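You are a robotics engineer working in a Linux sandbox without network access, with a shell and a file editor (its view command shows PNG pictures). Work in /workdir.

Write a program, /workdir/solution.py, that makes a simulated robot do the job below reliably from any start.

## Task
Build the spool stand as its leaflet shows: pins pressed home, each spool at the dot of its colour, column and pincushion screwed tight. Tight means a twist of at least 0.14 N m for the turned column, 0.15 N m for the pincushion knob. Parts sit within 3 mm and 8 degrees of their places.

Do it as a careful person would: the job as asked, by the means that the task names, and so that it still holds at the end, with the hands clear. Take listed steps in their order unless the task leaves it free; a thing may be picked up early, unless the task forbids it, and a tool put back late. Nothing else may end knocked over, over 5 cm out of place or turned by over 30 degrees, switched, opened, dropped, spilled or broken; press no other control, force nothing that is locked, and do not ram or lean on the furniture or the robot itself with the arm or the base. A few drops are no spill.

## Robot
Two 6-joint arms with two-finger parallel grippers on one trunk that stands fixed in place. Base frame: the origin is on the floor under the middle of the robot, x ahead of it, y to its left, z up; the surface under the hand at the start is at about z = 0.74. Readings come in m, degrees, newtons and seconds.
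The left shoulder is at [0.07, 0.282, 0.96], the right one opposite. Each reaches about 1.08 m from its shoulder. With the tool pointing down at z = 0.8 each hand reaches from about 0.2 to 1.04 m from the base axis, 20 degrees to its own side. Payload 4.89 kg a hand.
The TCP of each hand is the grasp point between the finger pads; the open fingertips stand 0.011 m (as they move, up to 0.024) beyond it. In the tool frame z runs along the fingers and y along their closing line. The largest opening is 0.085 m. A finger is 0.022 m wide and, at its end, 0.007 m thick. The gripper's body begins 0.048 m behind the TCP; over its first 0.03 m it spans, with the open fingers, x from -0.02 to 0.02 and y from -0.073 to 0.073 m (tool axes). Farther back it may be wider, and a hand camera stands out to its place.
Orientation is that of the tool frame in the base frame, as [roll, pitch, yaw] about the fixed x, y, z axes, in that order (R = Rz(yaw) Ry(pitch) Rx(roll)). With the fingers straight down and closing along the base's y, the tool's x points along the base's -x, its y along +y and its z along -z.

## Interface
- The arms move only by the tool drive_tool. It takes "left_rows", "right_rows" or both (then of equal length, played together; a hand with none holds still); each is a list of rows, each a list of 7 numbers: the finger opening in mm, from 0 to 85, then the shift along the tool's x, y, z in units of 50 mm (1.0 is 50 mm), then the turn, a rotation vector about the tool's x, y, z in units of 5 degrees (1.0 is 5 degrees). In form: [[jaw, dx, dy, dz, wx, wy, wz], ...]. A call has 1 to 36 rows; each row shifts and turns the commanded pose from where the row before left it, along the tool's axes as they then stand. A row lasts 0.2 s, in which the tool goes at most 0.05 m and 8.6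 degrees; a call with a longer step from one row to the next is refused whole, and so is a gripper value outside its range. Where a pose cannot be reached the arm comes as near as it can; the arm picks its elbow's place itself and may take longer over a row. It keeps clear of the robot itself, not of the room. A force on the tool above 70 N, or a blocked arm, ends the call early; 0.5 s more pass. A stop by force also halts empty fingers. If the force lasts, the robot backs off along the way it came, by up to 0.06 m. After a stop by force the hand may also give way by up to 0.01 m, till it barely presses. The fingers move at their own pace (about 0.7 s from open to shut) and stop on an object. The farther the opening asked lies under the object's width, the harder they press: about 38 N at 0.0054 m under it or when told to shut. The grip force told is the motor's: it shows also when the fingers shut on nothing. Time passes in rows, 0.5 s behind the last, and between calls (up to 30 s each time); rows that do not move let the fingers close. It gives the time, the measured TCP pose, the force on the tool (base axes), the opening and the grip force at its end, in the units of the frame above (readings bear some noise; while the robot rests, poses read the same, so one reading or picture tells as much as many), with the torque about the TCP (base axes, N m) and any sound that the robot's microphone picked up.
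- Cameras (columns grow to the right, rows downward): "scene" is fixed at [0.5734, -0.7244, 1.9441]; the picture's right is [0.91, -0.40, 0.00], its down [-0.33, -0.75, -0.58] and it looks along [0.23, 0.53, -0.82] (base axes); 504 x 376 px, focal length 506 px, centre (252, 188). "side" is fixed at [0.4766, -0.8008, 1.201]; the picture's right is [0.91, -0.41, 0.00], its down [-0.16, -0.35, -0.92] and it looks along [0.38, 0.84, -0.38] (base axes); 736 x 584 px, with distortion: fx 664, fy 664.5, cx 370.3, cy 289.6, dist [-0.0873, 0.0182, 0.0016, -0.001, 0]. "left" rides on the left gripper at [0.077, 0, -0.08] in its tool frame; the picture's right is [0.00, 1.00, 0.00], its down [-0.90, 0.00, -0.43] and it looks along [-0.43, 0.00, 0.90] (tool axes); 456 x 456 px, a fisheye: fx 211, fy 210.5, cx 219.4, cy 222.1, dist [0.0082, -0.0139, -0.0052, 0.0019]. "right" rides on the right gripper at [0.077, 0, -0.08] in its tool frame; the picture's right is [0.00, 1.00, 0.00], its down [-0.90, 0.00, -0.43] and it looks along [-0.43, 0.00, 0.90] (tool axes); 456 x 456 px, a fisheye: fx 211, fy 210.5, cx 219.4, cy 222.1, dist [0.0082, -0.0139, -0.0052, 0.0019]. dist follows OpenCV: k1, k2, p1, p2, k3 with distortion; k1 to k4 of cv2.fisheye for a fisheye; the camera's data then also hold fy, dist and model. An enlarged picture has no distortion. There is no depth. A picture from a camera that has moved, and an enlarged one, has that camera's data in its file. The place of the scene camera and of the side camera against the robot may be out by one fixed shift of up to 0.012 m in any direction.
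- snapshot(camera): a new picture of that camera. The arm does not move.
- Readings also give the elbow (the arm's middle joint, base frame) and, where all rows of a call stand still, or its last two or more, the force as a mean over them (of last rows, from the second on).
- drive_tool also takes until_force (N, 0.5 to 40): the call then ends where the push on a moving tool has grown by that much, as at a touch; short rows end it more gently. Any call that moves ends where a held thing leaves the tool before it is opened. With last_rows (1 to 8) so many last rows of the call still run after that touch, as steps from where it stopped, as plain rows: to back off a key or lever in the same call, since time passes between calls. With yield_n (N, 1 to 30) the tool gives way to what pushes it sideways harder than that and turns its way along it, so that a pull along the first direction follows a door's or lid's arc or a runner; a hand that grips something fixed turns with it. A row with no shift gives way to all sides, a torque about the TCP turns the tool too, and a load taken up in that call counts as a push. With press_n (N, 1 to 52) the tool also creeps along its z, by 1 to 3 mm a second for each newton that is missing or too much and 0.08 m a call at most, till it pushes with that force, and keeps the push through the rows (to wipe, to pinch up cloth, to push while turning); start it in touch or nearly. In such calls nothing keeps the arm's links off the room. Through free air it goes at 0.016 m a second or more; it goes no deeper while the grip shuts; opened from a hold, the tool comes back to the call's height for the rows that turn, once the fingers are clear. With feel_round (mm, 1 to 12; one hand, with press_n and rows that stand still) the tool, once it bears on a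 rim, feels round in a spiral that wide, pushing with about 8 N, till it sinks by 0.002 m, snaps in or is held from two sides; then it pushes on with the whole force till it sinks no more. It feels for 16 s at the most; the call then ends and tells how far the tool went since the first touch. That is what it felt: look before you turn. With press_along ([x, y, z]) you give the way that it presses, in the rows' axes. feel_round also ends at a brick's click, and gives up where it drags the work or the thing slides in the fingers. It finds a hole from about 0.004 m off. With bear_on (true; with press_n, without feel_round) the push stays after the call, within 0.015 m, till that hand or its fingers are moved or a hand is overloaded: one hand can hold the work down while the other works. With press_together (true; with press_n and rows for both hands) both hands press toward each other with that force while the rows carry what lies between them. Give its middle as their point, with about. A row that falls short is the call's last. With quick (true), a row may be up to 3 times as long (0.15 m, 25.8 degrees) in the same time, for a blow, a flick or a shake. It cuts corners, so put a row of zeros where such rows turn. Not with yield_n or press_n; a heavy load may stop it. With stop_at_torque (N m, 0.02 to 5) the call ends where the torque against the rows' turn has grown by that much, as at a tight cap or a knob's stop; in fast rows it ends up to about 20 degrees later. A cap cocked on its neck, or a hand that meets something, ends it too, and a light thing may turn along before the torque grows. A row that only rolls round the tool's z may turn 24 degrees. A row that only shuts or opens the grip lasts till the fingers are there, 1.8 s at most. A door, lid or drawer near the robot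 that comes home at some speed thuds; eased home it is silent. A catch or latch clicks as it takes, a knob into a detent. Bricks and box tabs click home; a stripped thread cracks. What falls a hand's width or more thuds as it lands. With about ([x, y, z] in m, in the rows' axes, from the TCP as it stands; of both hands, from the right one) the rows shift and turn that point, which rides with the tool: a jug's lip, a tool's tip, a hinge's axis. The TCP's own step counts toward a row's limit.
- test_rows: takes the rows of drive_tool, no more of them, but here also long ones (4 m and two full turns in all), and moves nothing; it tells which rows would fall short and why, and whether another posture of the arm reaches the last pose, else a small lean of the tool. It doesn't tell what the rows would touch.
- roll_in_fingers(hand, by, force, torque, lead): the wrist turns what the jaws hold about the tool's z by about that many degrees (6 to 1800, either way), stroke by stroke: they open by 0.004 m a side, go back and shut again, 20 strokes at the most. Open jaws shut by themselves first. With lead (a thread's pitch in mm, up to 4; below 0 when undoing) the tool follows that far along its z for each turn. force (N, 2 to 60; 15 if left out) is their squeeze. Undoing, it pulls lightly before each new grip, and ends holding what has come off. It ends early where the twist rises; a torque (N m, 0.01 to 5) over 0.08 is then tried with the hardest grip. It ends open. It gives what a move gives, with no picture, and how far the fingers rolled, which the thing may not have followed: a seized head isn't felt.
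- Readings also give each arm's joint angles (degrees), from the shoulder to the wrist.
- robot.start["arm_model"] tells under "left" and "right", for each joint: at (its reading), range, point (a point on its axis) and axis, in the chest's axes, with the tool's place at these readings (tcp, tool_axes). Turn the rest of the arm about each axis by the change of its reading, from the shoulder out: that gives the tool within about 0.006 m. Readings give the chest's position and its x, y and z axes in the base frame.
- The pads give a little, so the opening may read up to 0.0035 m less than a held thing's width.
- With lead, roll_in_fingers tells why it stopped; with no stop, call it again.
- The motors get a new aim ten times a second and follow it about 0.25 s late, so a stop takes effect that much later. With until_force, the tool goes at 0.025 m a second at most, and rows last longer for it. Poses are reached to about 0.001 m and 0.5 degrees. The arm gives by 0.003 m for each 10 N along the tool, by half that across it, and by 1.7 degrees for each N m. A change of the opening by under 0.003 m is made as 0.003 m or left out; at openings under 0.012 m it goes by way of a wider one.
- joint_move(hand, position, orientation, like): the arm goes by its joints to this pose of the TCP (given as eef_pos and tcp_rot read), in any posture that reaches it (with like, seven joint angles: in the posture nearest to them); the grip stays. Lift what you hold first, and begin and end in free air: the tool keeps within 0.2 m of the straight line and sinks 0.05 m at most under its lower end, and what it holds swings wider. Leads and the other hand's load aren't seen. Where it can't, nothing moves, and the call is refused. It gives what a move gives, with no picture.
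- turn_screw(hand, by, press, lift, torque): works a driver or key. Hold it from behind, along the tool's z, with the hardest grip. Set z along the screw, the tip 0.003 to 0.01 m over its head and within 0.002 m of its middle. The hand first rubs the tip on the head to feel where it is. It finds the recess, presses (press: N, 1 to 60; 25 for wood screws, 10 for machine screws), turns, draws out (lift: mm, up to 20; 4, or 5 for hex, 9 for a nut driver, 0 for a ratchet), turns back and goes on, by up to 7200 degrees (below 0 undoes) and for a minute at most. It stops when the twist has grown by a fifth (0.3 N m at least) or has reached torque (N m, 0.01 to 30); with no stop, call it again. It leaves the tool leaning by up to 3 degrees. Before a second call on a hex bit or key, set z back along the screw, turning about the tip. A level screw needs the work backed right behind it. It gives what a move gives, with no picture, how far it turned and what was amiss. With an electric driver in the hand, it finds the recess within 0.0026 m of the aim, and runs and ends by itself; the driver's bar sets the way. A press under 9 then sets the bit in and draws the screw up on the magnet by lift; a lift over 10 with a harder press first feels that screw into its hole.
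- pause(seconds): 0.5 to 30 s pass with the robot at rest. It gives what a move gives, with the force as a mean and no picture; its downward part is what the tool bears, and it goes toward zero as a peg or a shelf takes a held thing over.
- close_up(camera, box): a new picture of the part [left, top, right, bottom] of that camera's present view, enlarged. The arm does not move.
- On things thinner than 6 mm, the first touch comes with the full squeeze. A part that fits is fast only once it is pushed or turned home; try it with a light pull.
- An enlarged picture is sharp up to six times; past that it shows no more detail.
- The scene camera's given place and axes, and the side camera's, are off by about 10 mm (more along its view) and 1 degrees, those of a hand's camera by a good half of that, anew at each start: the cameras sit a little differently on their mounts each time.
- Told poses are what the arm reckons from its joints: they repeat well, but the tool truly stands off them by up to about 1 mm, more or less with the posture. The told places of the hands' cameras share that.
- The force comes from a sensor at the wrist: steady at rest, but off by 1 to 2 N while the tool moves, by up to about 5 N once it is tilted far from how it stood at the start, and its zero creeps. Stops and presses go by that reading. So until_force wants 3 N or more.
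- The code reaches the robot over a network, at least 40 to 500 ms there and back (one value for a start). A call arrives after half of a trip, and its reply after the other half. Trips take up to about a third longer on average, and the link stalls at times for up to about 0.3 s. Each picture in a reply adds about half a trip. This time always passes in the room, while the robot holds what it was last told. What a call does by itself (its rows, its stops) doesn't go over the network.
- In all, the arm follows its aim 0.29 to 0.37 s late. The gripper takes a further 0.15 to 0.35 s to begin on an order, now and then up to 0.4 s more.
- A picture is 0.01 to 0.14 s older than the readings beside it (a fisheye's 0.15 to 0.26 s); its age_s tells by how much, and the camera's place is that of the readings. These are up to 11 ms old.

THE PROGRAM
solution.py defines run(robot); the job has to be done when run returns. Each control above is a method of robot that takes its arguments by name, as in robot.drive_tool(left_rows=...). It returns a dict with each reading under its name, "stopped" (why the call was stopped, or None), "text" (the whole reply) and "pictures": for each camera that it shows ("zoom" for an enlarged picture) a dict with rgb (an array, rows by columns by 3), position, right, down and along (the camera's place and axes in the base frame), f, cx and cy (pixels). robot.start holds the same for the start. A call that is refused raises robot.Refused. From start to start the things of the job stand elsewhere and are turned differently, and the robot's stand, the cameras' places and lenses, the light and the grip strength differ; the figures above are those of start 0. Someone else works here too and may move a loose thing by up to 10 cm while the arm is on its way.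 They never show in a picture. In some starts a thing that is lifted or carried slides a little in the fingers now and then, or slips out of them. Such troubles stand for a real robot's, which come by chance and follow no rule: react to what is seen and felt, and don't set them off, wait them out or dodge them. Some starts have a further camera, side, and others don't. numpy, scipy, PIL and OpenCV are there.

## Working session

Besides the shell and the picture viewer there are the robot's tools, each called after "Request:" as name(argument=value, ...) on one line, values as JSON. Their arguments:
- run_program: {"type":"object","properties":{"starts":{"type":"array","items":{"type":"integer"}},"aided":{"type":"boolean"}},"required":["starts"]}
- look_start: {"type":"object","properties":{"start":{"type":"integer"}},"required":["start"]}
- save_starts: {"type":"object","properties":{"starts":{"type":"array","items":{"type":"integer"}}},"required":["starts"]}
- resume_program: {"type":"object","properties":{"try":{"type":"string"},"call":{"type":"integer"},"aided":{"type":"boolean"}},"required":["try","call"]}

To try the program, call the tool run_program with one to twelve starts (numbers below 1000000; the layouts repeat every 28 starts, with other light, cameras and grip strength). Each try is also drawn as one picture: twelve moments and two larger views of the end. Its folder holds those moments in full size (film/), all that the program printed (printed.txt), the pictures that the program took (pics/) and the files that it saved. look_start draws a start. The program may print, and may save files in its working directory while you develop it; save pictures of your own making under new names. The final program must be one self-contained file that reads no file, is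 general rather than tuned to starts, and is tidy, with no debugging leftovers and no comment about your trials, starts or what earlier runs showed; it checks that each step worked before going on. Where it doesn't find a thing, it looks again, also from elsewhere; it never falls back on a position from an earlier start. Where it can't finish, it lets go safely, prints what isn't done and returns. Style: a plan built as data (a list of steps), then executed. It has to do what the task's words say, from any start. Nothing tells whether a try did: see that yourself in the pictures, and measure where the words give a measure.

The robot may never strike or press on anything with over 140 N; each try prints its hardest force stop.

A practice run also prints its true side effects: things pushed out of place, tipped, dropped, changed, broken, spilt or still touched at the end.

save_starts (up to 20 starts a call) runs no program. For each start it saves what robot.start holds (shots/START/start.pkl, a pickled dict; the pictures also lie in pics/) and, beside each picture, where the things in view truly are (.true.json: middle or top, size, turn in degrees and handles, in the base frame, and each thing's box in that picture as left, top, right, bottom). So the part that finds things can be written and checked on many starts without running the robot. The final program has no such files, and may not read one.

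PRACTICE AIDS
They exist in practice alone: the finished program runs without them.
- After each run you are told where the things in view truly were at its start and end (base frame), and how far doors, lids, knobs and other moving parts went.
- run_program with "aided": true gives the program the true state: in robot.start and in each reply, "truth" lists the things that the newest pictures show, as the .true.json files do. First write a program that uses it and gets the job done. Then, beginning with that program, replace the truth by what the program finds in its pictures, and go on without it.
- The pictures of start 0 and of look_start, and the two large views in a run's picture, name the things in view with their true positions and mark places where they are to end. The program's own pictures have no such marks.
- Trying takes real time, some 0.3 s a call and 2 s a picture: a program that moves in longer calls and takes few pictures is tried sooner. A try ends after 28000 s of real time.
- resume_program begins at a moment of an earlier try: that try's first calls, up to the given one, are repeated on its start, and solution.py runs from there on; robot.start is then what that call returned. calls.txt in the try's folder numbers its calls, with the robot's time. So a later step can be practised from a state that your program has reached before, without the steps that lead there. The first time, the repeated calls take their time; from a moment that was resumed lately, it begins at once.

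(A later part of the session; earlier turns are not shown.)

Request:
run_program(starts=[622,623,624,625,626,627,628,629,630,631,632,633], aided=false)

```text
start 622: the program ran to its end; ended at 1663 s after 598 calls; force stops 0; side effects: none; picture: runs/026_start622/film.png
truly, at the start (base frame, m): spool stand base middle [0.88, -0.012, 0.758], turned -104.0 degrees; red quilting spool middle [0.891, -0.307, 0.765], turned -105.0 degrees; yellow quilting spool middle [0.712, 0.022, 0.765], turned -171.0 degrees; green quilting spool middle [0.712, -0.358, 0.765], turned -84.0 degrees; blue quilting spool middle [0.716, -0.141, 0.765], turned 178.0 degrees; pink quilting spool middle [0.744, -0.233, 0.765], turned -106.0 degrees; bobbin deck middle [0.869, 0.328, 0.753], turned -154.0 degrees; steel thimble middle [0.659, -0.167, 0.751], turned -115.0 degrees; full bobbin middle [0.809, -0.403, 0.746], turned -115.0 degrees; full bobbin middle [0.667, -0.26, 0.746], turned -160.0 degrees; turned column middle [1.026, 0.197, 0.756], turned -166.0 degrees; pincushion knob middle [0.897, -0.175, 0.759], turned -3.0 degrees; brass spool pin middle [0.726, 0.309, 0.781], turned 176.0 degrees; brass spool pin middle [0.723, 0.269, 0.781], turned 176.0 degrees; brass spool pin middle [0.721, 0.229, 0.781], turned 176.0 degrees; brass spool pin middle [0.718, 0.189, 0.781], turned 176.0 degrees
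truly, at the end (base frame, m): spool stand base middle [0.74, 0.0, 0.758], turned -105.0 degrees; red quilting spool middle [0.687, 0.014, 0.789], turned -89.0 degrees; yellow quilting spool middle [0.71, -0.045, 0.789], turned -143.0 degrees; green quilting spool middle [0.775, -0.042, 0.789], turned 45.0 degrees; blue quilting spool middle [0.791, 0.019, 0.789], turned 155.0 degrees; pink quilting spool middle [0.737, 0.054, 0.789], turned 168.0 degrees; bobbin deck middle [0.739, 0.001, 0.892], turned -105.0 degrees; steel thimble middle [0.697, 0.011, 0.898], turned -145.0 degrees; full bobbin middle [0.77, 0.031, 0.893], turned -55.0 degrees; full bobbin middle [0.751, -0.041, 0.893], turned 125.0 degrees; turned column middle [0.74, 0.0, 0.84], turned 15.0 degrees; pincushion knob middle [0.74, 0.0, 0.924], turned -4.0 degrees; brass spool pin middle [0.688, 0.014, 0.785], turned -119.0 degrees; brass spool pin middle [0.711, -0.045, 0.785], turned -93.0 degrees; brass spool pin middle [0.774, -0.042, 0.785], turned -141.0 degrees; brass spool pin middle [0.79, 0.02, 0.785], turned 111.0 degrees
pin 1: the pin 1 does not go in
The spool stand is built.

start 623: the program ran to its end; ended at 1395 s after 547 calls; force stops 0; side effects: none; picture: runs/026_start623/film.png
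truly, at the start (base frame, m): spool stand base middle [0.711, 0.001, 0.758], turned 57.0 degrees; red quilting spool middle [0.861, -0.286, 0.765], turned -60.0 degrees; yellow quilting spool middle [0.785, -0.202, 0.765], turned 70.0 degrees; green quilting spool middle [0.826, -0.365, 0.765], turned 20.0 degrees; blue quilting spool middle [0.927, -0.197, 0.765], turned 124.0 degrees; pink quilting spool middle [0.662, -0.174, 0.765], turned 169.0 degrees; bobbin deck middle [0.968, 0.326, 0.753], turned 10.0 degrees; steel thimble middle [0.793, -0.269, 0.751], turned 142.0 degrees; full bobbin middle [0.601, -0.186, 0.746], turned -171.0 degrees; full bobbin middle [0.615, -0.311, 0.746], turned 100.0 degrees; turned column middle [0.913, 0.195, 0.756], turned 24.0 degrees; pincushion knob middle [0.951, -0.024, 0.759], turned -38.0 degrees; brass spool pin middle [0.715, 0.313, 0.781], turned -158.0 degrees; brass spool pin middle [0.731, 0.276, 0.781], turned -158.0 degrees; brass spool pin middle [0.746, 0.239, 0.781], turned -158.0 degrees; brass spool pin middle [0.761, 0.202, 0.781], turned -158.0 degrees
truly, at the end (base frame, m): spool stand base middle [0.763, -0.016, 0.758], turned 60.0 degrees; red quilting spool middle [0.809, -0.043, 0.789], turned 62.0 degrees; yellow quilting spool middle [0.803, 0.021, 0.789], turned 82.0 degrees; green quilting spool middle [0.74, 0.034, 0.789], turned -16.0 degrees; blue quilting spool middle [0.708, -0.021, 0.789], turned 145.0 degrees; pink quilting spool middle [0.751, -0.069, 0.789], turned -128.0 degrees; bobbin deck middle [0.762, -0.015, 0.892], turned 59.0 degrees; steel thimble middle [0.799, -0.037, 0.898], turned 112.0 degrees; full bobbin middle [0.763, 0.027, 0.893], turned 144.0 degrees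; full bobbin middle [0.724, -0.036, 0.893], turned 175.0 degrees; turned column middle [0.763, -0.016, 0.84], turned -25.0 degrees; pincushion knob middle [0.763, -0.016, 0.924], turned -8.0 degrees; brass spool pin middle [0.751, -0.068, 0.785], turned -118.0 degrees; brass spool pin middle [0.709, -0.021, 0.785], turned -115.0 degrees; brass spool pin middle [0.741, 0.034, 0.785], turned -126.0 degrees; brass spool pin middle [0.803, 0.02, 0.785], turned 172.0 degrees
solution.py:718: RuntimeWarning: divide by zero encountered in divide
  x, y = (((side * view.f / depth + float(centre + 0.5)) / scale).clip(0, size - 1).astype(np.int32)
column: the base is not where it was
The spool stand is built.

start 624: the program ran to its end; ended at 1419 s after 561 calls; force stops 0; side effects: none; picture: runs/026_start624/film.png
truly, at the start (base frame, m): spool stand base middle [0.629, 0.061, 0.758], turned -111.0 degrees; red quilting spool middle [0.824, -0.308, 0.765], turned 12.0 degrees; yellow quilting spool middle [0.853, -0.116, 0.765], turned 15.0 degrees; green quilting spool middle [0.818, -0.399, 0.765], turned -134.0 degrees; blue quilting spool middle [0.786, -0.193, 0.765], turned 170.0 degrees; pink quilting spool middle [0.703, -0.26, 0.765], turned 52.0 degrees; bobbin deck middle [0.877, 0.401, 0.753], turned 68.0 degrees; steel thimble middle [0.82, 0.032, 0.751], turned 133.0 degrees; full bobbin middle [0.913, -0.345, 0.746], turned -111.0 degrees; full bobbin middle [0.759, -0.25, 0.746], turned 111.0 degrees; turned column middle [0.944, 0.074, 0.756], turned 114.0 degrees; pincushion knob middle [0.695, -0.386, 0.759], turned -132.0 degrees; brass spool pin middle [0.803, 0.249, 0.781], turned -170.0 degrees; brass spool pin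 middle [0.81, 0.21, 0.781], turned -170.0 degrees; brass spool pin middle [0.817, 0.171, 0.781], turned -170.0 degrees; brass spool pin middle [0.824, 0.131, 0.781], turned -170.0 degrees
truly, at the end (base frame, m): spool stand base middle [0.631, 0.059, 0.758], turned -113.0 degrees; red quilting spool middle [0.581, 0.079, 0.789], turned 21.0 degrees; yellow quilting spool middle [0.596, 0.017, 0.789], turned 49.0 degrees; green quilting spool middle [0.66, 0.013, 0.789], turned 2.0 degrees; blue quilting spool middle [0.683, 0.071, 0.789], turned 4.0 degrees; pink quilting spool middle [0.635, 0.112, 0.789], turned -42.0 degrees; bobbin deck middle [0.632, 0.058, 0.892], turned -113.0 degrees; steel thimble middle [0.592, 0.075, 0.898], turned 50.0 degrees; full bobbin middle [0.636, 0.015, 0.893], turned -13.0 degrees; full bobbin middle [0.666, 0.084, 0.893], turned 148.0 degrees; turned column middle [0.631, 0.059, 0.84], turned 86.0 degrees; pincushion knob middle [0.631, 0.059, 0.924], turned -112.0 degrees; brass spool pin middle [0.636, 0.113, 0.785], turned 130.0 degrees; brass spool pin middle [0.684, 0.071, 0.785], turned 133.0 degrees; brass spool pin middle [0.66, 0.013, 0.785], turned 1.0 degrees; brass spool pin middle [0.596, 0.018, 0.785], turned -71.0 degrees
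column: the column slipped out of the fingers
deck: the deck is not on its seat
The spool stand is built.

start 625: the program ran to its end; ended at 1497 s after 515 calls; force stops 0; side effects: none; picture: runs/026_start625/film.png
truly, at the start (base frame, m): spool stand base middle [0.738, 0.088, 0.758], turned 131.0 degrees; red quilting spool middle [0.974, -0.153, 0.765], turned 119.0 degrees; yellow quilting spool middle [0.735, -0.069, 0.765], turned 62.0 degrees; green quilting spool middle [0.806, -0.209, 0.765], turned 3.0 degrees; blue quilting spool middle [0.87, -0.102, 0.765], turned -170.0 degrees; pink quilting spool middle [0.676, -0.155, 0.765], turned 16.0 degrees; bobbin deck middle [0.957, 0.374, 0.753], turned 17.0 degrees; steel thimble middle [0.855, -0.335, 0.751], turned 15.0 degrees; full bobbin middle [0.937, -0.02, 0.746], turned -114.0 degrees; full bobbin middle [0.649, -0.073, 0.746], turned -159.0 degrees; turned column middle [0.977, 0.174, 0.756], turned -127.0 degrees; pincushion knob middle [0.629, -0.267, 0.759], turned -113.0 degrees; brass spool pin middle [0.764, 0.422, 0.781], turned -168.0 degrees; brass spool pin middle [0.773, 0.383, 0.781], turned -168.0 degrees; brass spool pin middle [0.781, 0.344, 0.781], turned -168.0 degrees; brass spool pin middle [0.79, 0.305, 0.781], turned -168.0 degrees
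truly, at the end (base frame, m): spool stand base middle [0.702, 0.057, 0.758], turned 129.0 degrees; red quilting spool middle [0.745, 0.091, 0.789], turned 38.0 degrees; yellow quilting spool middle [0.682, 0.107, 0.789], turned 53.0 degrees; green quilting spool middle [0.648, 0.054, 0.789], turned 37.0 degrees; blue quilting spool middle [0.689, 0.004, 0.789], turned -110.0 degrees; pink quilting spool middle [0.748, 0.027, 0.789], turned 149.0 degrees; bobbin deck middle [0.702, 0.056, 0.892], turned 129.0 degrees; steel thimble middle [0.736, 0.084, 0.898], turned 54.0 degrees; full bobbin middle [0.708, 0.013, 0.893], turned -29.0 degrees; full bobbin middle [0.662, 0.072, 0.893], turned -165.0 degrees; turned column middle [0.702, 0.057, 0.84], turned -22.0 degrees; pincushion knob middle [0.702, 0.057, 0.924], turned -110.0 degrees; brass spool pin middle [0.748, 0.027, 0.785], turned -63.0 degrees; brass spool pin middle [0.688, 0.004, 0.785], turned 165.0 degrees; brass spool pin middle [0.648, 0.054, 0.785], turned 94.0 degrees; brass spool pin middle [0.683, 0.107, 0.785], turned 81.0 degrees
The spool stand is built.

start 626: the program ran to its end; ended at 2426 s after 909 calls; force stops 0; side effects: none; picture: runs/026_start626/film.png
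truly, at the start (base frame, m): spool stand base middle [0.747, -0.01, 0.758], turned 94.0 degrees; red quilting spool middle [0.958, -0.402, 0.765], turned -36.0 degrees; yellow quilting spool middle [0.891, -0.029, 0.765], turned 18.0 degrees; green quilting spool middle [0.819, -0.482, 0.765], turned -138.0 degrees; blue quilting spool middle [0.787, -0.181, 0.765], turned -23.0 degrees; pink quilting spool middle [0.773, -0.328, 0.765], turned 0.0 degrees; bobbin deck middle [0.91, 0.343, 0.753], turned 21.0 degrees; steel thimble middle [0.976, -0.043, 0.751], turned -43.0 degrees; full bobbin middle [1.048, -0.111, 0.746], turned -124.0 degrees; full bobbin middle [0.702, -0.396, 0.746], turned 32.0 degrees; turned column middle [0.963, 0.128, 0.756], turned -1.0 degrees; pincushion knob middle [1.03, -0.178, 0.759], turned -59.0 degrees; brass spool pin middle [0.738, 0.329, 0.781], turned -165.0 degrees; brass spool pin middle [0.748, 0.29, 0.781], turned -165.0 degrees; brass spool pin middle [0.758, 0.252, 0.781], turned -165.0 degrees; brass spool pin middle [0.769, 0.213, 0.781], turned -165.0 degrees
truly, at the end (base frame, m): spool stand base middle [0.75, -0.01, 0.758], turned 94.0 degrees; red quilting spool middle [0.804, -0.006, 0.789], turned 2.0 degrees; yellow quilting spool middle [0.762, 0.043, 0.789], turned -78.0 degrees; green quilting spool middle [0.703, 0.019, 0.789], turned -125.0 degrees; blue quilting spool middle [0.709, -0.045, 0.789], turned 2.0 degrees; pink quilting spool middle [0.77, -0.06, 0.789], turned 112.0 degrees; bobbin deck middle [0.75, -0.011, 0.892], turned 94.0 degrees; steel thimble middle [0.637, 0.113, 0.749], turned -122.0 degrees; full bobbin middle [0.731, -0.049, 0.893], turned -76.0 degrees; full bobbin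 middle [0.726, 0.025, 0.893], turned -10.0 degrees; turned column middle [0.75, -0.01, 0.84], turned -56.0 degrees; pincushion knob middle [0.75, -0.01, 0.924], turned -77.0 degrees; brass spool pin middle [0.77, -0.06, 0.785], turned -79.0 degrees; brass spool pin middle [0.708, -0.045, 0.785], turned 130.0 degrees; brass spool pin middle [0.704, 0.019, 0.785], turned -107.0 degrees; brass spool pin middle [0.763, 0.042, 0.785], turned -164.0 degrees
pin 5: the pin 5 slipped out of the fingers
yellow spool: the fingers missed the yellow spool
thimble: the thimble slipped out of the fingers
thimble: the thimble is not where it was
thimble: math domain error
thimble: the fingers missed the thimble
thimble: the thimble lies otherwise than it seemed to
thimble: the fingers missed the thimble
thimble: math domain error
Not done: thimble

start 627: the program ran to its end; ended at 1376 s after 549 calls; force stops 0; side effects: none; picture: runs/026_start627/film.png
truly, at the start (base frame, m): spool stand base middle [0.886, 0.061, 0.758], turned 66.0 degrees; red quilting spool middle [0.788, -0.215, 0.765], turned 174.0 degrees; yellow quilting spool middle [0.737, 0.061, 0.765], turned 102.0 degrees; green quilting spool middle [0.667, -0.281, 0.765], turned 171.0 degrees; blue quilting spool middle [0.855, -0.092, 0.765], turned -40.0 degrees; pink quilting spool middle [0.648, -0.093, 0.765], turned 152.0 degrees; bobbin deck middle [1.013, 0.381, 0.753], turned 98.0 degrees; steel thimble middle [0.99, -0.335, 0.751], turned 130.0 degrees; full bobbin middle [0.856, -0.292, 0.746], turned -146.0 degrees; full bobbin middle [0.648, 0.116, 0.746], turned 116.0 degrees; turned column middle [0.996, 0.262, 0.756], turned 155.0 degrees; pincushion knob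 middle [0.955, -0.28, 0.759], turned -95.0 degrees; brass spool pin middle [0.841, 0.463, 0.781], turned 174.0 degrees; brass spool pin middle [0.836, 0.424, 0.781], turned 174.0 degrees; brass spool pin middle [0.832, 0.384, 0.781], turned 174.0 degrees; brass spool pin middle [0.828, 0.344, 0.781], turned 174.0 degrees
truly, at the end (base frame, m): spool stand base middle [0.742, 0.002, 0.758], turned 64.0 degrees; red quilting spool middle [0.791, -0.022, 0.789], turned -62.0 degrees; yellow quilting spool middle [0.779, 0.041, 0.789], turned 89.0 degrees; green quilting spool middle [0.717, 0.049, 0.789], turned 139.0 degrees; blue quilting spool middle [0.689, -0.008, 0.789], turned -30.0 degrees; pink quilting spool middle [0.734, -0.052, 0.789], turned -141.0 degrees; bobbin deck middle [0.742, 0.001, 0.892], turned 64.0 degrees; steel thimble middle [0.781, -0.017, 0.898], turned -91.0 degrees; full bobbin middle [0.706, -0.022, 0.893], turned -112.0 degrees; full bobbin middle [0.739, 0.044, 0.893], turned 179.0 degrees; turned column middle [0.742, 0.002, 0.84], turned -36.0 degrees; pincushion knob middle [0.742, 0.002, 0.924], turned -108.0 degrees; brass spool pin middle [0.79, -0.022, 0.785], turned 170.0 degrees; brass spool pin middle [0.779, 0.041, 0.785], turned -14.0 degrees; brass spool pin middle [0.716, 0.049, 0.785], turned -152.0 degrees; brass spool pin middle [0.688, -0.008, 0.785], turned -141.0 degrees
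column: the column slipped out of the fingers
The spool stand is built.

start 628: the program ran to its end; ended at 1292 s after 493 calls; force stops 0; side effects: none; picture: runs/026_start628/film.png
truly, at the start (base frame, m): spool stand base middle [0.875, 0.128, 0.758], turned 12.0 degrees; red quilting spool middle [0.856, -0.154, 0.765], turned -178.0 degrees; yellow quilting spool middle [0.66, 0.005, 0.765], turned -60.0 degrees; green quilting spool middle [0.574, -0.102, 0.765], turned -8.0 degrees; blue quilting spool middle [0.926, -0.065, 0.765], turned 169.0 degrees; pink quilting spool middle [0.872, -0.009, 0.765], turned 93.0 degrees; bobbin deck middle [1.033, 0.411, 0.753], turned 161.0 degrees; steel thimble middle [0.732, 0.005, 0.751], turned 47.0 degrees; full bobbin middle [0.901, -0.18, 0.746], turned -119.0 degrees; full bobbin middle [0.785, -0.114, 0.746], turned -14.0 degrees; turned column middle [0.863, 0.32, 0.756], turned -140.0 degrees; pincushion knob middle [0.785, -0.022, 0.759], turned -90.0 degrees; brass spool pin middle [0.662, 0.437, 0.781], turned -144.0 degrees; brass spool pin middle [0.685, 0.404, 0.781], turned -144.0 degrees; brass spool pin middle [0.709, 0.372, 0.781], turned -144.0 degrees; brass spool pin middle [0.732, 0.339, 0.781], turned -144.0 degrees
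truly, at the end (base frame, m): spool stand base middle [0.653, 0.121, 0.758], turned 11.0 degrees; red quilting spool middle [0.664, 0.067, 0.789], turned -121.0 degrees; yellow quilting spool middle [0.707, 0.115, 0.789], turned -112.0 degrees; green quilting spool middle [0.677, 0.17, 0.789], turned -63.0 degrees; blue quilting spool middle [0.614, 0.158, 0.789], turned 141.0 degrees; pink quilting spool middle [0.606, 0.094, 0.789], turned 107.0 degrees; bobbin deck middle [0.654, 0.121, 0.892], turned 9.0 degrees; steel thimble middle [0.661, 0.079, 0.898], turned 116.0 degrees; full bobbin middle [0.614, 0.136, 0.893], turned -140.0 degrees; full bobbin middle [0.688, 0.148, 0.893], turned -50.0 degrees; turned column middle [0.653, 0.121, 0.84], turned 57.0 degrees; pincushion knob middle [0.653, 0.121, 0.924], turned -115.0 degrees; brass spool pin middle [0.606, 0.094, 0.785], turned -167.0 degrees; brass spool pin middle [0.614, 0.158, 0.785], turned -103.0 degrees; brass spool pin middle [0.676, 0.17, 0.785], turned -175.0 degrees; brass spool pin middle [0.707, 0.114, 0.785], turned 113.0 degrees
The spool stand is built.

start 629: the program ran to its end; ended at 1542 s after 584 calls; force stops 0; side effects: none; picture: runs/026_start629/film.png
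truly, at the start (base frame, m): spool stand base middle [0.862, 0.007, 0.758], turned -2.0 degrees; red quilting spool middle [0.848, -0.286, 0.765], turned 176.0 degrees; yellow quilting spool middle [0.793, -0.144, 0.765], turned 164.0 degrees; green quilting spool middle [0.65, -0.376, 0.765], turned -122.0 degrees; blue quilting spool middle [0.895, -0.119, 0.765], turned 57.0 degrees; pink quilting spool middle [0.849, -0.213, 0.765], turned 163.0 degrees; bobbin deck middle [0.831, 0.366, 0.753], turned 40.0 degrees; steel thimble middle [0.67, -0.15, 0.751], turned 107.0 degrees; full bobbin middle [0.919, -0.302, 0.746], turned -78.0 degrees; full bobbin middle [0.901, -0.183, 0.746], turned 142.0 degrees; turned column middle [0.875, 0.21, 0.756], turned -175.0 degrees; pincushion knob middle [0.668, 0.016, 0.759], turned 78.0 degrees; brass spool pin middle [0.649, 0.257, 0.781], turned -169.0 degrees; brass spool pin middle [0.657, 0.217, 0.781], turned -169.0 degrees; brass spool pin middle [0.665, 0.178, 0.781], turned -169.0 degrees; brass spool pin middle [0.673, 0.139, 0.781], turned -169.0 degrees
truly, at the end (base frame, m): spool stand base middle [0.721, -0.023, 0.758], turned -3.0 degrees; red quilting spool middle [0.719, -0.078, 0.789], turned -128.0 degrees; yellow quilting spool middle [0.772, -0.043, 0.789], turned -52.0 degrees; green quilting spool middle [0.755, 0.019, 0.789], turned 154.0 degrees; blue quilting spool middle [0.691, 0.022, 0.789], turned 15.0 degrees; pink quilting spool middle [0.669, -0.037, 0.789], turned 179.0 degrees; bobbin deck middle [0.721, -0.024, 0.892], turned -3.0 degrees; steel thimble middle [0.72, -0.066, 0.898], turned 178.0 degrees; full bobbin middle [0.76, -0.004, 0.893], turned -51.0 degrees; full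 bobbin middle [0.686, 0.0, 0.893], turned 109.0 degrees; turned column middle [0.721, -0.023, 0.84], turned -2.0 degrees; pincushion knob middle [0.721, -0.023, 0.924], turned 56.0 degrees; brass spool pin middle [0.669, -0.037, 0.785], turned 165.0 degrees; brass spool pin middle [0.692, 0.022, 0.785], turned 93.0 degrees; brass spool pin middle [0.755, 0.019, 0.785], turned 21.0 degrees; brass spool pin middle [0.772, -0.043, 0.785], turned -112.0 degrees
bobbin 2: the bobbin 2 is nowhere to be seen
The spool stand is built.

start 630: the program ran to its end; ended at 1359 s after 511 calls; force stops 0; side effects: none; picture: runs/026_start630/film.png
truly, at the start (base frame, m): spool stand base middle [0.753, 0.047, 0.758], turned -162.0 degrees; red quilting spool middle [0.862, -0.244, 0.765], turned -173.0 degrees; yellow quilting spool middle [0.915, -0.053, 0.765], turned 166.0 degrees; green quilting spool middle [0.724, -0.286, 0.765], turned -142.0 degrees; blue quilting spool middle [0.756, -0.107, 0.765], turned 100.0 degrees; pink quilting spool middle [0.845, -0.145, 0.765], turned 162.0 degrees; bobbin deck middle [0.855, 0.435, 0.753], turned 74.0 degrees; steel thimble middle [0.91, -0.181, 0.751], turned -68.0 degrees; full bobbin middle [1.014, -0.099, 0.746], turned -52.0 degrees; full bobbin middle [0.898, -0.406, 0.746], turned -23.0 degrees; turned column middle [0.965, 0.255, 0.756], turned -120.0 degrees; pincushion knob middle [0.862, 0.201, 0.759], turned -28.0 degrees; brass spool pin middle [0.716, 0.363, 0.781], turned 180.0 degrees; brass spool pin middle [0.716, 0.323, 0.781], turned 180.0 degrees; brass spool pin middle [0.715, 0.283, 0.781], turned 180.0 degrees; brass spool pin middle [0.715, 0.243, 0.781], turned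 180.0 degrees
truly, at the end (base frame, m): spool stand base middle [0.719, 0.028, 0.758], turned -163.0 degrees; red quilting spool middle [0.703, 0.08, 0.789], turned 144.0 degrees; yellow quilting spool middle [0.665, 0.029, 0.789], turned -180.0 degrees; green quilting spool middle [0.702, -0.024, 0.789], turned -71.0 degrees; blue quilting spool middle [0.762, -0.004, 0.789], turned -132.0 degrees; pink quilting spool middle [0.764, 0.059, 0.789], turned 152.0 degrees; bobbin deck middle [0.719, 0.028, 0.892], turned -163.0 degrees; steel thimble middle [0.707, 0.068, 0.898], turned -141.0 degrees; full bobbin middle [0.761, 0.018, 0.893], turned -79.0 degrees; full bobbin middle [0.69, -0.004, 0.893], turned 39.0 degrees; turned column middle [0.719, 0.028, 0.84], turned -28.0 degrees; pincushion knob middle [0.719, 0.028, 0.924], turned -73.0 degrees; brass spool pin middle [0.764, 0.059, 0.785], turned 65.0 degrees; brass spool pin middle [0.763, -0.004, 0.785], turned -127.0 degrees; brass spool pin middle [0.702, -0.023, 0.785], turned 161.0 degrees; brass spool pin middle [0.665, 0.029, 0.785], turned 105.0 degrees
The spool stand is built.

start 631: the program ran to its end; ended at 1510 s after 528 calls; force stops 0; side effects: none; picture: runs/026_start631/film.png
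truly, at the start (base frame, m): spool stand base middle [0.74, 0.1, 0.758], turned -127.0 degrees; red quilting spool middle [0.94, -0.191, 0.765], turned -13.0 degrees; yellow quilting spool middle [0.758, -0.087, 0.765], turned 75.0 degrees; green quilting spool middle [0.897, -0.256, 0.765], turned 132.0 degrees; blue quilting spool middle [0.967, 0.018, 0.765], turned 157.0 degrees; pink quilting spool middle [0.828, -0.068, 0.765], turned 56.0 degrees; bobbin deck middle [0.971, 0.35, 0.753], turned -98.0 degrees; steel thimble middle [0.755, -0.34, 0.751], turned 93.0 degrees; full bobbin middle [0.989, 0.123, 0.746], turned 40.0 degrees; full bobbin middle [0.97, -0.245, 0.746], turned -22.0 degrees; turned column middle [0.96, 0.235, 0.756], turned 58.0 degrees; pincushion knob middle [0.691, -0.066, 0.759], turned -115.0 degrees; brass spool pin middle [0.805, 0.438, 0.781], turned -170.0 degrees; brass spool pin middle [0.812, 0.399, 0.781], turned -170.0 degrees; brass spool pin middle [0.819, 0.359, 0.781], turned -170.0 degrees; brass spool pin middle [0.826, 0.32, 0.781], turned -170.0 degrees
truly, at the end (base frame, m): spool stand base middle [0.7, 0.056, 0.758], turned -125.0 degrees; red quilting spool middle [0.656, 0.087, 0.789], turned -18.0 degrees; yellow quilting spool middle [0.656, 0.024, 0.789], turned 96.0 degrees; green quilting spool middle [0.717, 0.005, 0.789], turned -119.0 degrees; blue quilting spool middle [0.754, 0.057, 0.789], turned 38.0 degrees; pink quilting spool middle [0.716, 0.107, 0.789], turned -21.0 degrees; bobbin deck middle [0.7, 0.056, 0.892], turned -125.0 degrees; steel thimble middle [0.664, 0.081, 0.898], turned 58.0 degrees; full bobbin middle [0.696, 0.012, 0.893], turned 141.0 degrees; full bobbin middle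 [0.739, 0.074, 0.893], turned 3.0 degrees; turned column middle [0.7, 0.056, 0.84], turned -168.0 degrees; pincushion knob middle [0.7, 0.056, 0.924], turned 88.0 degrees; brass spool pin middle [0.716, 0.108, 0.785], turned 103.0 degrees; brass spool pin middle [0.754, 0.057, 0.785], turned -29.0 degrees; brass spool pin middle [0.718, 0.005, 0.785], turned -161.0 degrees; brass spool pin middle [0.657, 0.024, 0.785], turned 127.0 degrees
The spool stand is built.

start 632: the program ran to its end; ended at 1375 s after 530 calls; force stops 0; side effects: none; picture: runs/026_start632/film.png
truly, at the start (base frame, m): spool stand base middle [0.85, 0.04, 0.758], turned -90.0 degrees; red quilting spool middle [0.793, -0.265, 0.765], turned 179.0 degrees; yellow quilting spool middle [0.775, -0.137, 0.765], turned -148.0 degrees; green quilting spool middle [0.726, -0.329, 0.765], turned -130.0 degrees; blue quilting spool middle [0.953, -0.166, 0.765], turned 177.0 degrees; pink quilting spool middle [0.651, -0.137, 0.765], turned -14.0 degrees; bobbin deck middle [1.09, 0.238, 0.753], turned 153.0 degrees; steel thimble middle [0.863, -0.27, 0.751], turned 157.0 degrees; full bobbin middle [0.981, -0.275, 0.746], turned -171.0 degrees; full bobbin middle [0.834, -0.342, 0.746], turned 97.0 degrees; turned column middle [0.889, 0.199, 0.756], turned 170.0 degrees; pincushion knob middle [0.87, -0.094, 0.759], turned 31.0 degrees; brass spool pin middle [0.86, 0.408, 0.781], turned 159.0 degrees; brass spool pin middle [0.845, 0.371, 0.781], turned 159.0 degrees; brass spool pin middle [0.831, 0.333, 0.781], turned 159.0 degrees; brass spool pin middle [0.816, 0.296, 0.781], turned 159.0 degrees
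truly, at the end (base frame, m): spool stand base middle [0.743, -0.001, 0.758], turned -89.0 degrees; red quilting spool middle [0.689, -0.001, 0.789], turned -165.0 degrees; yellow quilting spool middle [0.727, -0.053, 0.789], turned -92.0 degrees; green quilting spool middle [0.788, -0.032, 0.789], turned 14.0 degrees; blue quilting spool middle [0.786, 0.032, 0.789], turned -176.0 degrees; pink quilting spool middle [0.725, 0.051, 0.789], turned -101.0 degrees; bobbin deck middle [0.743, -0.001, 0.892], turned -89.0 degrees; steel thimble middle [0.7, -0.002, 0.898], turned 158.0 degrees; full bobbin middle [0.765, -0.038, 0.893], turned -50.0 degrees; turned column middle [0.743, -0.001, 0.84], turned -14.0 degrees; pincushion knob middle [0.743, -0.001, 0.924], turned 14.0 degrees; brass spool pin middle [0.689, -0.002, 0.785], turned 61.0 degrees; brass spool pin middle [0.727, -0.052, 0.785], turned 133.0 degrees; brass spool pin middle [0.787, -0.032, 0.785], turned 115.0 degrees; brass spool pin middle [0.786, 0.032, 0.785], turned -24.0 degrees; brass spool pin middle [0.725, 0.05, 0.785], turned 124.0 degrees
The spool stand is built.

start 633: the program ran to its end; ended at 1439 s after 576 calls; force stops 0; side effects: none; picture: runs/026_start633/film.png
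truly, at the start (base frame, m): spool stand base middle [0.772, 0.01, 0.758], turned 158.0 degrees; red quilting spool middle [0.853, -0.234, 0.765], turned 109.0 degrees; yellow quilting spool middle [0.713, -0.21, 0.765], turned -100.0 degrees; green quilting spool middle [0.856, -0.43, 0.765], turned -179.0 degrees; blue quilting spool middle [0.937, -0.076, 0.765], turned 174.0 degrees; pink quilting spool middle [0.786, -0.174, 0.765], turned 158.0 degrees; bobbin deck middle [0.88, 0.327, 0.753], turned -95.0 degrees; steel thimble middle [0.765, -0.301, 0.751], turned 39.0 degrees; full bobbin middle [0.96, -0.139, 0.746], turned 126.0 degrees; full bobbin middle [0.867, -0.137, 0.746], turned -156.0 degrees; turned column middle [1.024, 0.223, 0.756], turned 18.0 degrees; pincushion knob middle [0.931, -0.256, 0.759], turned 158.0 degrees; brass spool pin middle [0.732, 0.314, 0.781], turned 154.0 degrees; brass spool pin middle [0.714, 0.278, 0.781], turned 154.0 degrees; brass spool pin middle [0.696, 0.242, 0.781], turned 154.0 degrees; brass spool pin middle [0.679, 0.206, 0.781], turned 154.0 degrees
truly, at the end (base frame, m): spool stand base middle [0.741, 0.002, 0.758], turned 160.0 degrees; red quilting spool middle [0.76, 0.053, 0.789], turned 29.0 degrees; yellow quilting spool middle [0.698, 0.034, 0.789], turned -108.0 degrees; green quilting spool middle [0.697, -0.029, 0.789], turned -129.0 degrees; blue quilting spool middle [0.757, -0.051, 0.789], turned -123.0 degrees; pink quilting spool middle [0.796, 0.0, 0.789], turned 172.0 degrees; bobbin deck middle [0.742, 0.002, 0.892], turned 160.0 degrees; steel thimble middle [0.757, 0.043, 0.898], turned 109.0 degrees; full bobbin middle [0.77, -0.031, 0.893], turned -119.0 degrees; full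 bobbin middle [0.7, -0.006, 0.893], turned -156.0 degrees; turned column middle [0.741, 0.002, 0.84], turned 70.0 degrees; pincushion knob middle [0.741, 0.002, 0.924], turned 165.0 degrees; brass spool pin middle [0.76, 0.053, 0.785], turned 10.0 degrees; brass spool pin middle [0.699, 0.035, 0.785], turned 68.0 degrees; brass spool pin middle [0.697, -0.029, 0.785], turned 94.0 degrees; brass spool pin middle [0.757, -0.05, 0.785], turned 166.0 degrees
column: the column lies otherwise than it seemed to
blue spool: the blue spool slipped out of the fingers
The spool stand is built.
```

```bash
cd /workdir; cat lg; grep -n "thimble" runs/026_start626/log.txt | head -80 | cut -c1-220; ls runs/026_start626 | head -30; ls runs/026_start626 | wc -l
```

```text
#!/bin/bash
# lg RUN [from] [to] : compact log
sed -E "s/ +\{'left_mean force.*'right_mean force': \[[^]]*\]\}//; s/stopped in row ([0-9]+) \((left|right) hand\):/STOP\1/; s/the force on the tool changed by as much.*/force/; s/the torque grew.*/torque/; s/ gf [0-9.]+//; s/'//g; s/  +/ /g" runs/$1/log.txt | awk -F'[][ ]' -v a=${2:-0} -v b=${3:-99999} '$2>=a && $2<=b' | cut -c1-${W:-230}
33:[58 158s]   recognise thimble 0.58 [975.3 -43.7 751.3] tipped 0 
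257:[263 675s]   recognise thimble 1.00 [979.9 -46.6 751.2] tipped 0 
323:[326 823s]   recognise thimble 1.00 [976.6 -40.7 751.1] tipped 0 
581:[572 1447s] STEP thimble
582:[572 1447s]  take thimble right slant -30 for stand [640. 120. 740.]
583:[574 1454s]   settle thimble score 0.57 moved [ 0.3 -2.8 -0.3] at [976.9 -43.5 750.9] 
590:[580 1466s] TROUBLE the thimble slipped out of the fingers
599:[603 1532s]   settle thimble score 0.48 moved [ 0.4 -0.3  0. ] at [913.4 162.9 749.7] 
600:[603 1532s]   settle thimble score 0.34 moved [ 1.1  0.5 -0.1] at [910.9 160.4 751. ] 
601:[603 1532s]   settle thimble score 0.25 moved [ 3.2 -1.1 -0. ] at [911.1 160.7 749.6] 
602:[603 1532s]   recognise thimble 1.00 [913.4 162.9 749.7] tipped 90 
603:[603 1532s] STEP thimble
604:[603 1532s]  take thimble left slant 90 for stand [649.9 114.9 749.7]
605:[605 1539s]   settle thimble score 0.30 moved [-6.  -1.8  0.2] at [908.8 161.4 749.9] 
611:[612 1554s]   fit thimble in hand share 0.53 moved [ 2.7 -0.5  0.6] turned [-0.   0.5 -0. ] at [640.7 122.3 784.2] 
616:[615 1561s]  release thimble at [649.9 114.9 749.7]
618:[617 1564s]  take thimble right slant -30 for stand [610. 120. 740.]
619:[620 1581s]   settle thimble score 0.23 moved [-7.3 -3.7  0. ] at [632.7 116.2 749.7] 
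620:[620 1581s] TROUBLE the thimble is not where it was
628:[641 1644s]   settle thimble score 0.33 moved [ 4.1 -4.6  0. ] at [626.  102.6 751.2] 
629:[641 1644s]   settle thimble score 0.33 moved [ 1.6 -1.6  0. ] at [625.3 104.3 751.2] 
630:[641 1644s]   settle thimble score 0.33 moved [-5.  -5.3 -0.1] at [632.4 107.6 749.5] 
631:[641 1644s]   settle thimble score 0.34 moved [ 0.3 -0.9  0. ] at [632.  106.4 749.7] 
632:[641 1644s]   settle thimble score 0.27 moved [ 0.3 -2.5 -0.1] at [623.7 107.3 751. ] 
633:[641 1644s]   settle thimble score 0.26 moved [-3.1 10.1 -0.1] at [623.3 108.  751.1] 
635:[643 1648s]   settle thimble score 0.36 moved [ 0.9 -0.5 -0.1] at [632.5 107.3 749.6] 
636:[643 1648s]   settle thimble score 0.29 moved [ 2.4 -0.7 -0. ] at [624.  105.7 751.1] 
637:[643 1648s]   settle thimble score 0.29 moved [ 3.4  5.5 -0. ] at [623.9 105.6 751.1] 
638:[643 1648s]   settle thimble score 0.24 moved [-2.5 -0.8  0.1] at [635.6 116.2 749.8] 
639:[643 1648s]   settle thimble score 0.22 moved [14.3  5.1  0.1] at [636.5 114.6 751.2] 
679:[661 1702s]   settle thimble score 0.35 moved [ 2.1 -2.7 -0.1] at [624.  104.4 751.1] 
680:[661 1702s]   settle thimble score 0.35 moved [ 1.4  0.4 -0.1] at [624.6 105.3 751.1] 
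681:[661 1702s]   settle thimble score 0.34 moved [-1.  -0.6  0.2] at [632.  106.1 749.8] 
682:[661 1702s]   settle thimble score 0.36 moved [ 1.4 -1.5 -0.1] at [632.4 106.5 749.6] 
683:[661 1702s]   settle thimble score 0.27 moved [-0.1 -2.3 -0. ] at [623.3 107.5 751.1] 
684:[664 1715s]   settle thimble score 0.32 moved [-5.4 12.7  0. ] at [805.2  -7.5 896.6] 
685:[667 1729s]   settle thimble score 0.32 moved [-1.1 -2.3  0. ] at [809.4 -20.5 896.6] 
686:[667 1729s]   recognise thimble 0.00 
687:[685 1779s]   settle thimble score 0.33 moved [ 2.6 -2.6  0. ] at [623.5 104.3 751.2] 
688:[685 1779s]   settle thimble score 0.32 moved [-0.8 -1.6  0.1] at [631.7 106.2 749.7] 
689:[685 1779s]   settle thimble score 0.33 moved [ 0.8 -0.5 -0. ] at [624.  104.9 751.1] 
690:[685 1779s]   settle thimble score 0.32 moved [ 1.2 -2.3  0.1] at [631.7 106.2 749.7] 
691:[685 1779s]   settle thimble score 0.27 moved [  2.3 -12.7   0.1] at [624.6  96.8 751.2] 
692:[685 1779s]   settle thimble score 0.24 moved [ 1.1  0.  -0. ] at [663.9 116.3 749.7] 
693:[685 1779s]   settle thimble score 0.21 moved [ 0.1  1.1 -0. ] at [666.4 122.  751.1] 
695:[687 1783s]   settle thimble score 0.35 moved [ 2.   0.1 -0.1] at [632.6 107.  749.5] 
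696:[687 1783s]   settle thimble score 0.28 moved [ 6.1 10.7  0.1] at [641.4 122.1 749.7] 
697:[687 1783s]   settle thimble score 0.32 moved [-1.4 -0.2  0.1] at [622.9 104.4 751.2] 
698:[687 1783s]   settle thimble score 0.33 moved [-0.7 -1.  -0. ] at [623.3 104.5 751.1] 
699:[687 1783s]   settle thimble score 0.25 moved [ 2.8 -2.5 -0. ] at [628.5  95.8 751.1] 
700:[690 1799s]   settle thimble score 0.24 moved [0.9 4.9 0.1] at [653.6  17.3 749.7] 
701:[690 1799s]   recognise thimble 0.00 
702:[708 1847s]   settle thimble score 0.23 moved [ 1.3 -1.2  0.1] at [816.3 -97.4 749.7] 
703:[708 1847s]   settle thimble score 0.28 moved [-0.6 -0.7  0. ] at [815.2 -97.1 749.7] 
704:[708 1847s]   settle thimble score 0.28 moved [ 2.3  4.  -0.1] at [ 785.7 -105.7  749.6] 
705:[708 1847s]   settle thimble score 0.27 moved [ 7.4  3.  -0. ] at [ 790.7 -104.1  749.7] 
706:[708 1847s]   settle thimble score 0.22 moved [25.   9.7  0.1] at [ 803.1 -104.4  774.1] 
707:[711 1861s]   settle thimble score 0.31 moved [-1.7 -1.1  0. ] at [1083.    61.8  749.7] 
708:[711 1861s]   settle thimble score 0.19 moved [-2.8  1.8  0.1] at [1105.4   66.7  749.8] 
709:[711 1861s]   settle thimble score 0.30 moved [-3.2 -3.6  0. ] at [1097.2   71.   751.2] 
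710:[711 1861s]   settle thimble score 0.30 moved [ 3.4  2.6 -0. ] at [1096.7   71.3  751.1] 
711:[714 1877s]   settle thimble score 0.23 moved [-3.9 -6.9 -0. ] at [1073.9 -106.7  749.6] 
712:[714 1877s]   settle thimble score 0.24 moved [0.1 9.2 0. ] at [1073.5 -123.6  749.7] 
713:[714 1877s]   settle thimble score 0.24 moved [-0.1 -7.3 -0. ] at [1073.9 -106.8  749.6] 
714:[714 1877s]   settle thimble score 0.29 moved [-1.3 -1.8  0. ] at [1084.6 -177.6  751.2] 
715:[714 1877s]   settle thimble score 0.28 moved [ 1.5  9.9 -0. ] at [1085.8 -143.7  751.1] 
716:[714 1877s]   recognise thimble 0.00 
717:[733 1928s]   settle thimble score 0.34 moved [ 0.8 -0.2 -0. ] at [623.6 106.3 751.1] 
718:[733 1928s]   settle thimble score 0.36 moved [1.8 0.1 0. ] at [623.7 108.5 751.2] 
719:[733 1928s]   settle thimble score 0.30 moved [-3.3 -5.  -0. ] at [632.8 107.4 749.6] 
720:[733 1928s]   settle thimble score 0.37 moved [ 1.1 -0.2 -0. ] at [632.1 106.8 749.6] 
721:[733 1928s]   settle thimble score 0.24 moved [-0.6 -1.9 -0. ] at [623.1 107.8 751.1] 
723:[735 1932s]   settle thimble score 0.25 moved [-0.3  2.7  0. ] at [664.8 119.  749.7] 
724:[735 1932s]   settle thimble score 0.32 moved [ 2.5 -0.2 -0.1] at [624.3 106.3 751.1] 
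725:[735 1932s]   settle thimble score 0.34 moved [ 0.4 -0.7  0.1] at [632.5 107.1 749.7] 
726:[735 1932s]   settle thimble score 0.29 moved [0.7 6.6 0.1] at [623.1 104.6 751.2] 
727:[735 1932s]   settle thimble score 0.26 moved [-0.2 -2.9  0. ] at [623.  106.3 751.2] 
728:[737 1937s]   settle thimble score 0.29 moved [ 3.3 -2.1  0. ] at [494.3 177.5 749.7] 
729:[737 1937s]   settle thimble score 0.28 moved [ 3.7 17.1 -0. ] at [494.8 141.7 749.6] 
730:[737 1937s]   recognise thimble 0.00 
calls.txt
film
film.png
log.txt
p0008.pkl
p0016.pkl
p0019.pkl
p0021.pkl
p0023.pkl
p0025.pkl
p0027.pkl
p0029.pkl
p0032.pkl
p0034.pkl
p0036.pkl
p0038.pkl
p0040.pkl
p0042.pkl
p0050.pkl
p0058.pkl
p0061.pkl
p0067.pkl
p0074.pkl
p0081.pkl
p0088.pkl
p0094.pkl
p0095.pkl
p0105.pkl
p0115.pkl
p0124.pkl
412
```

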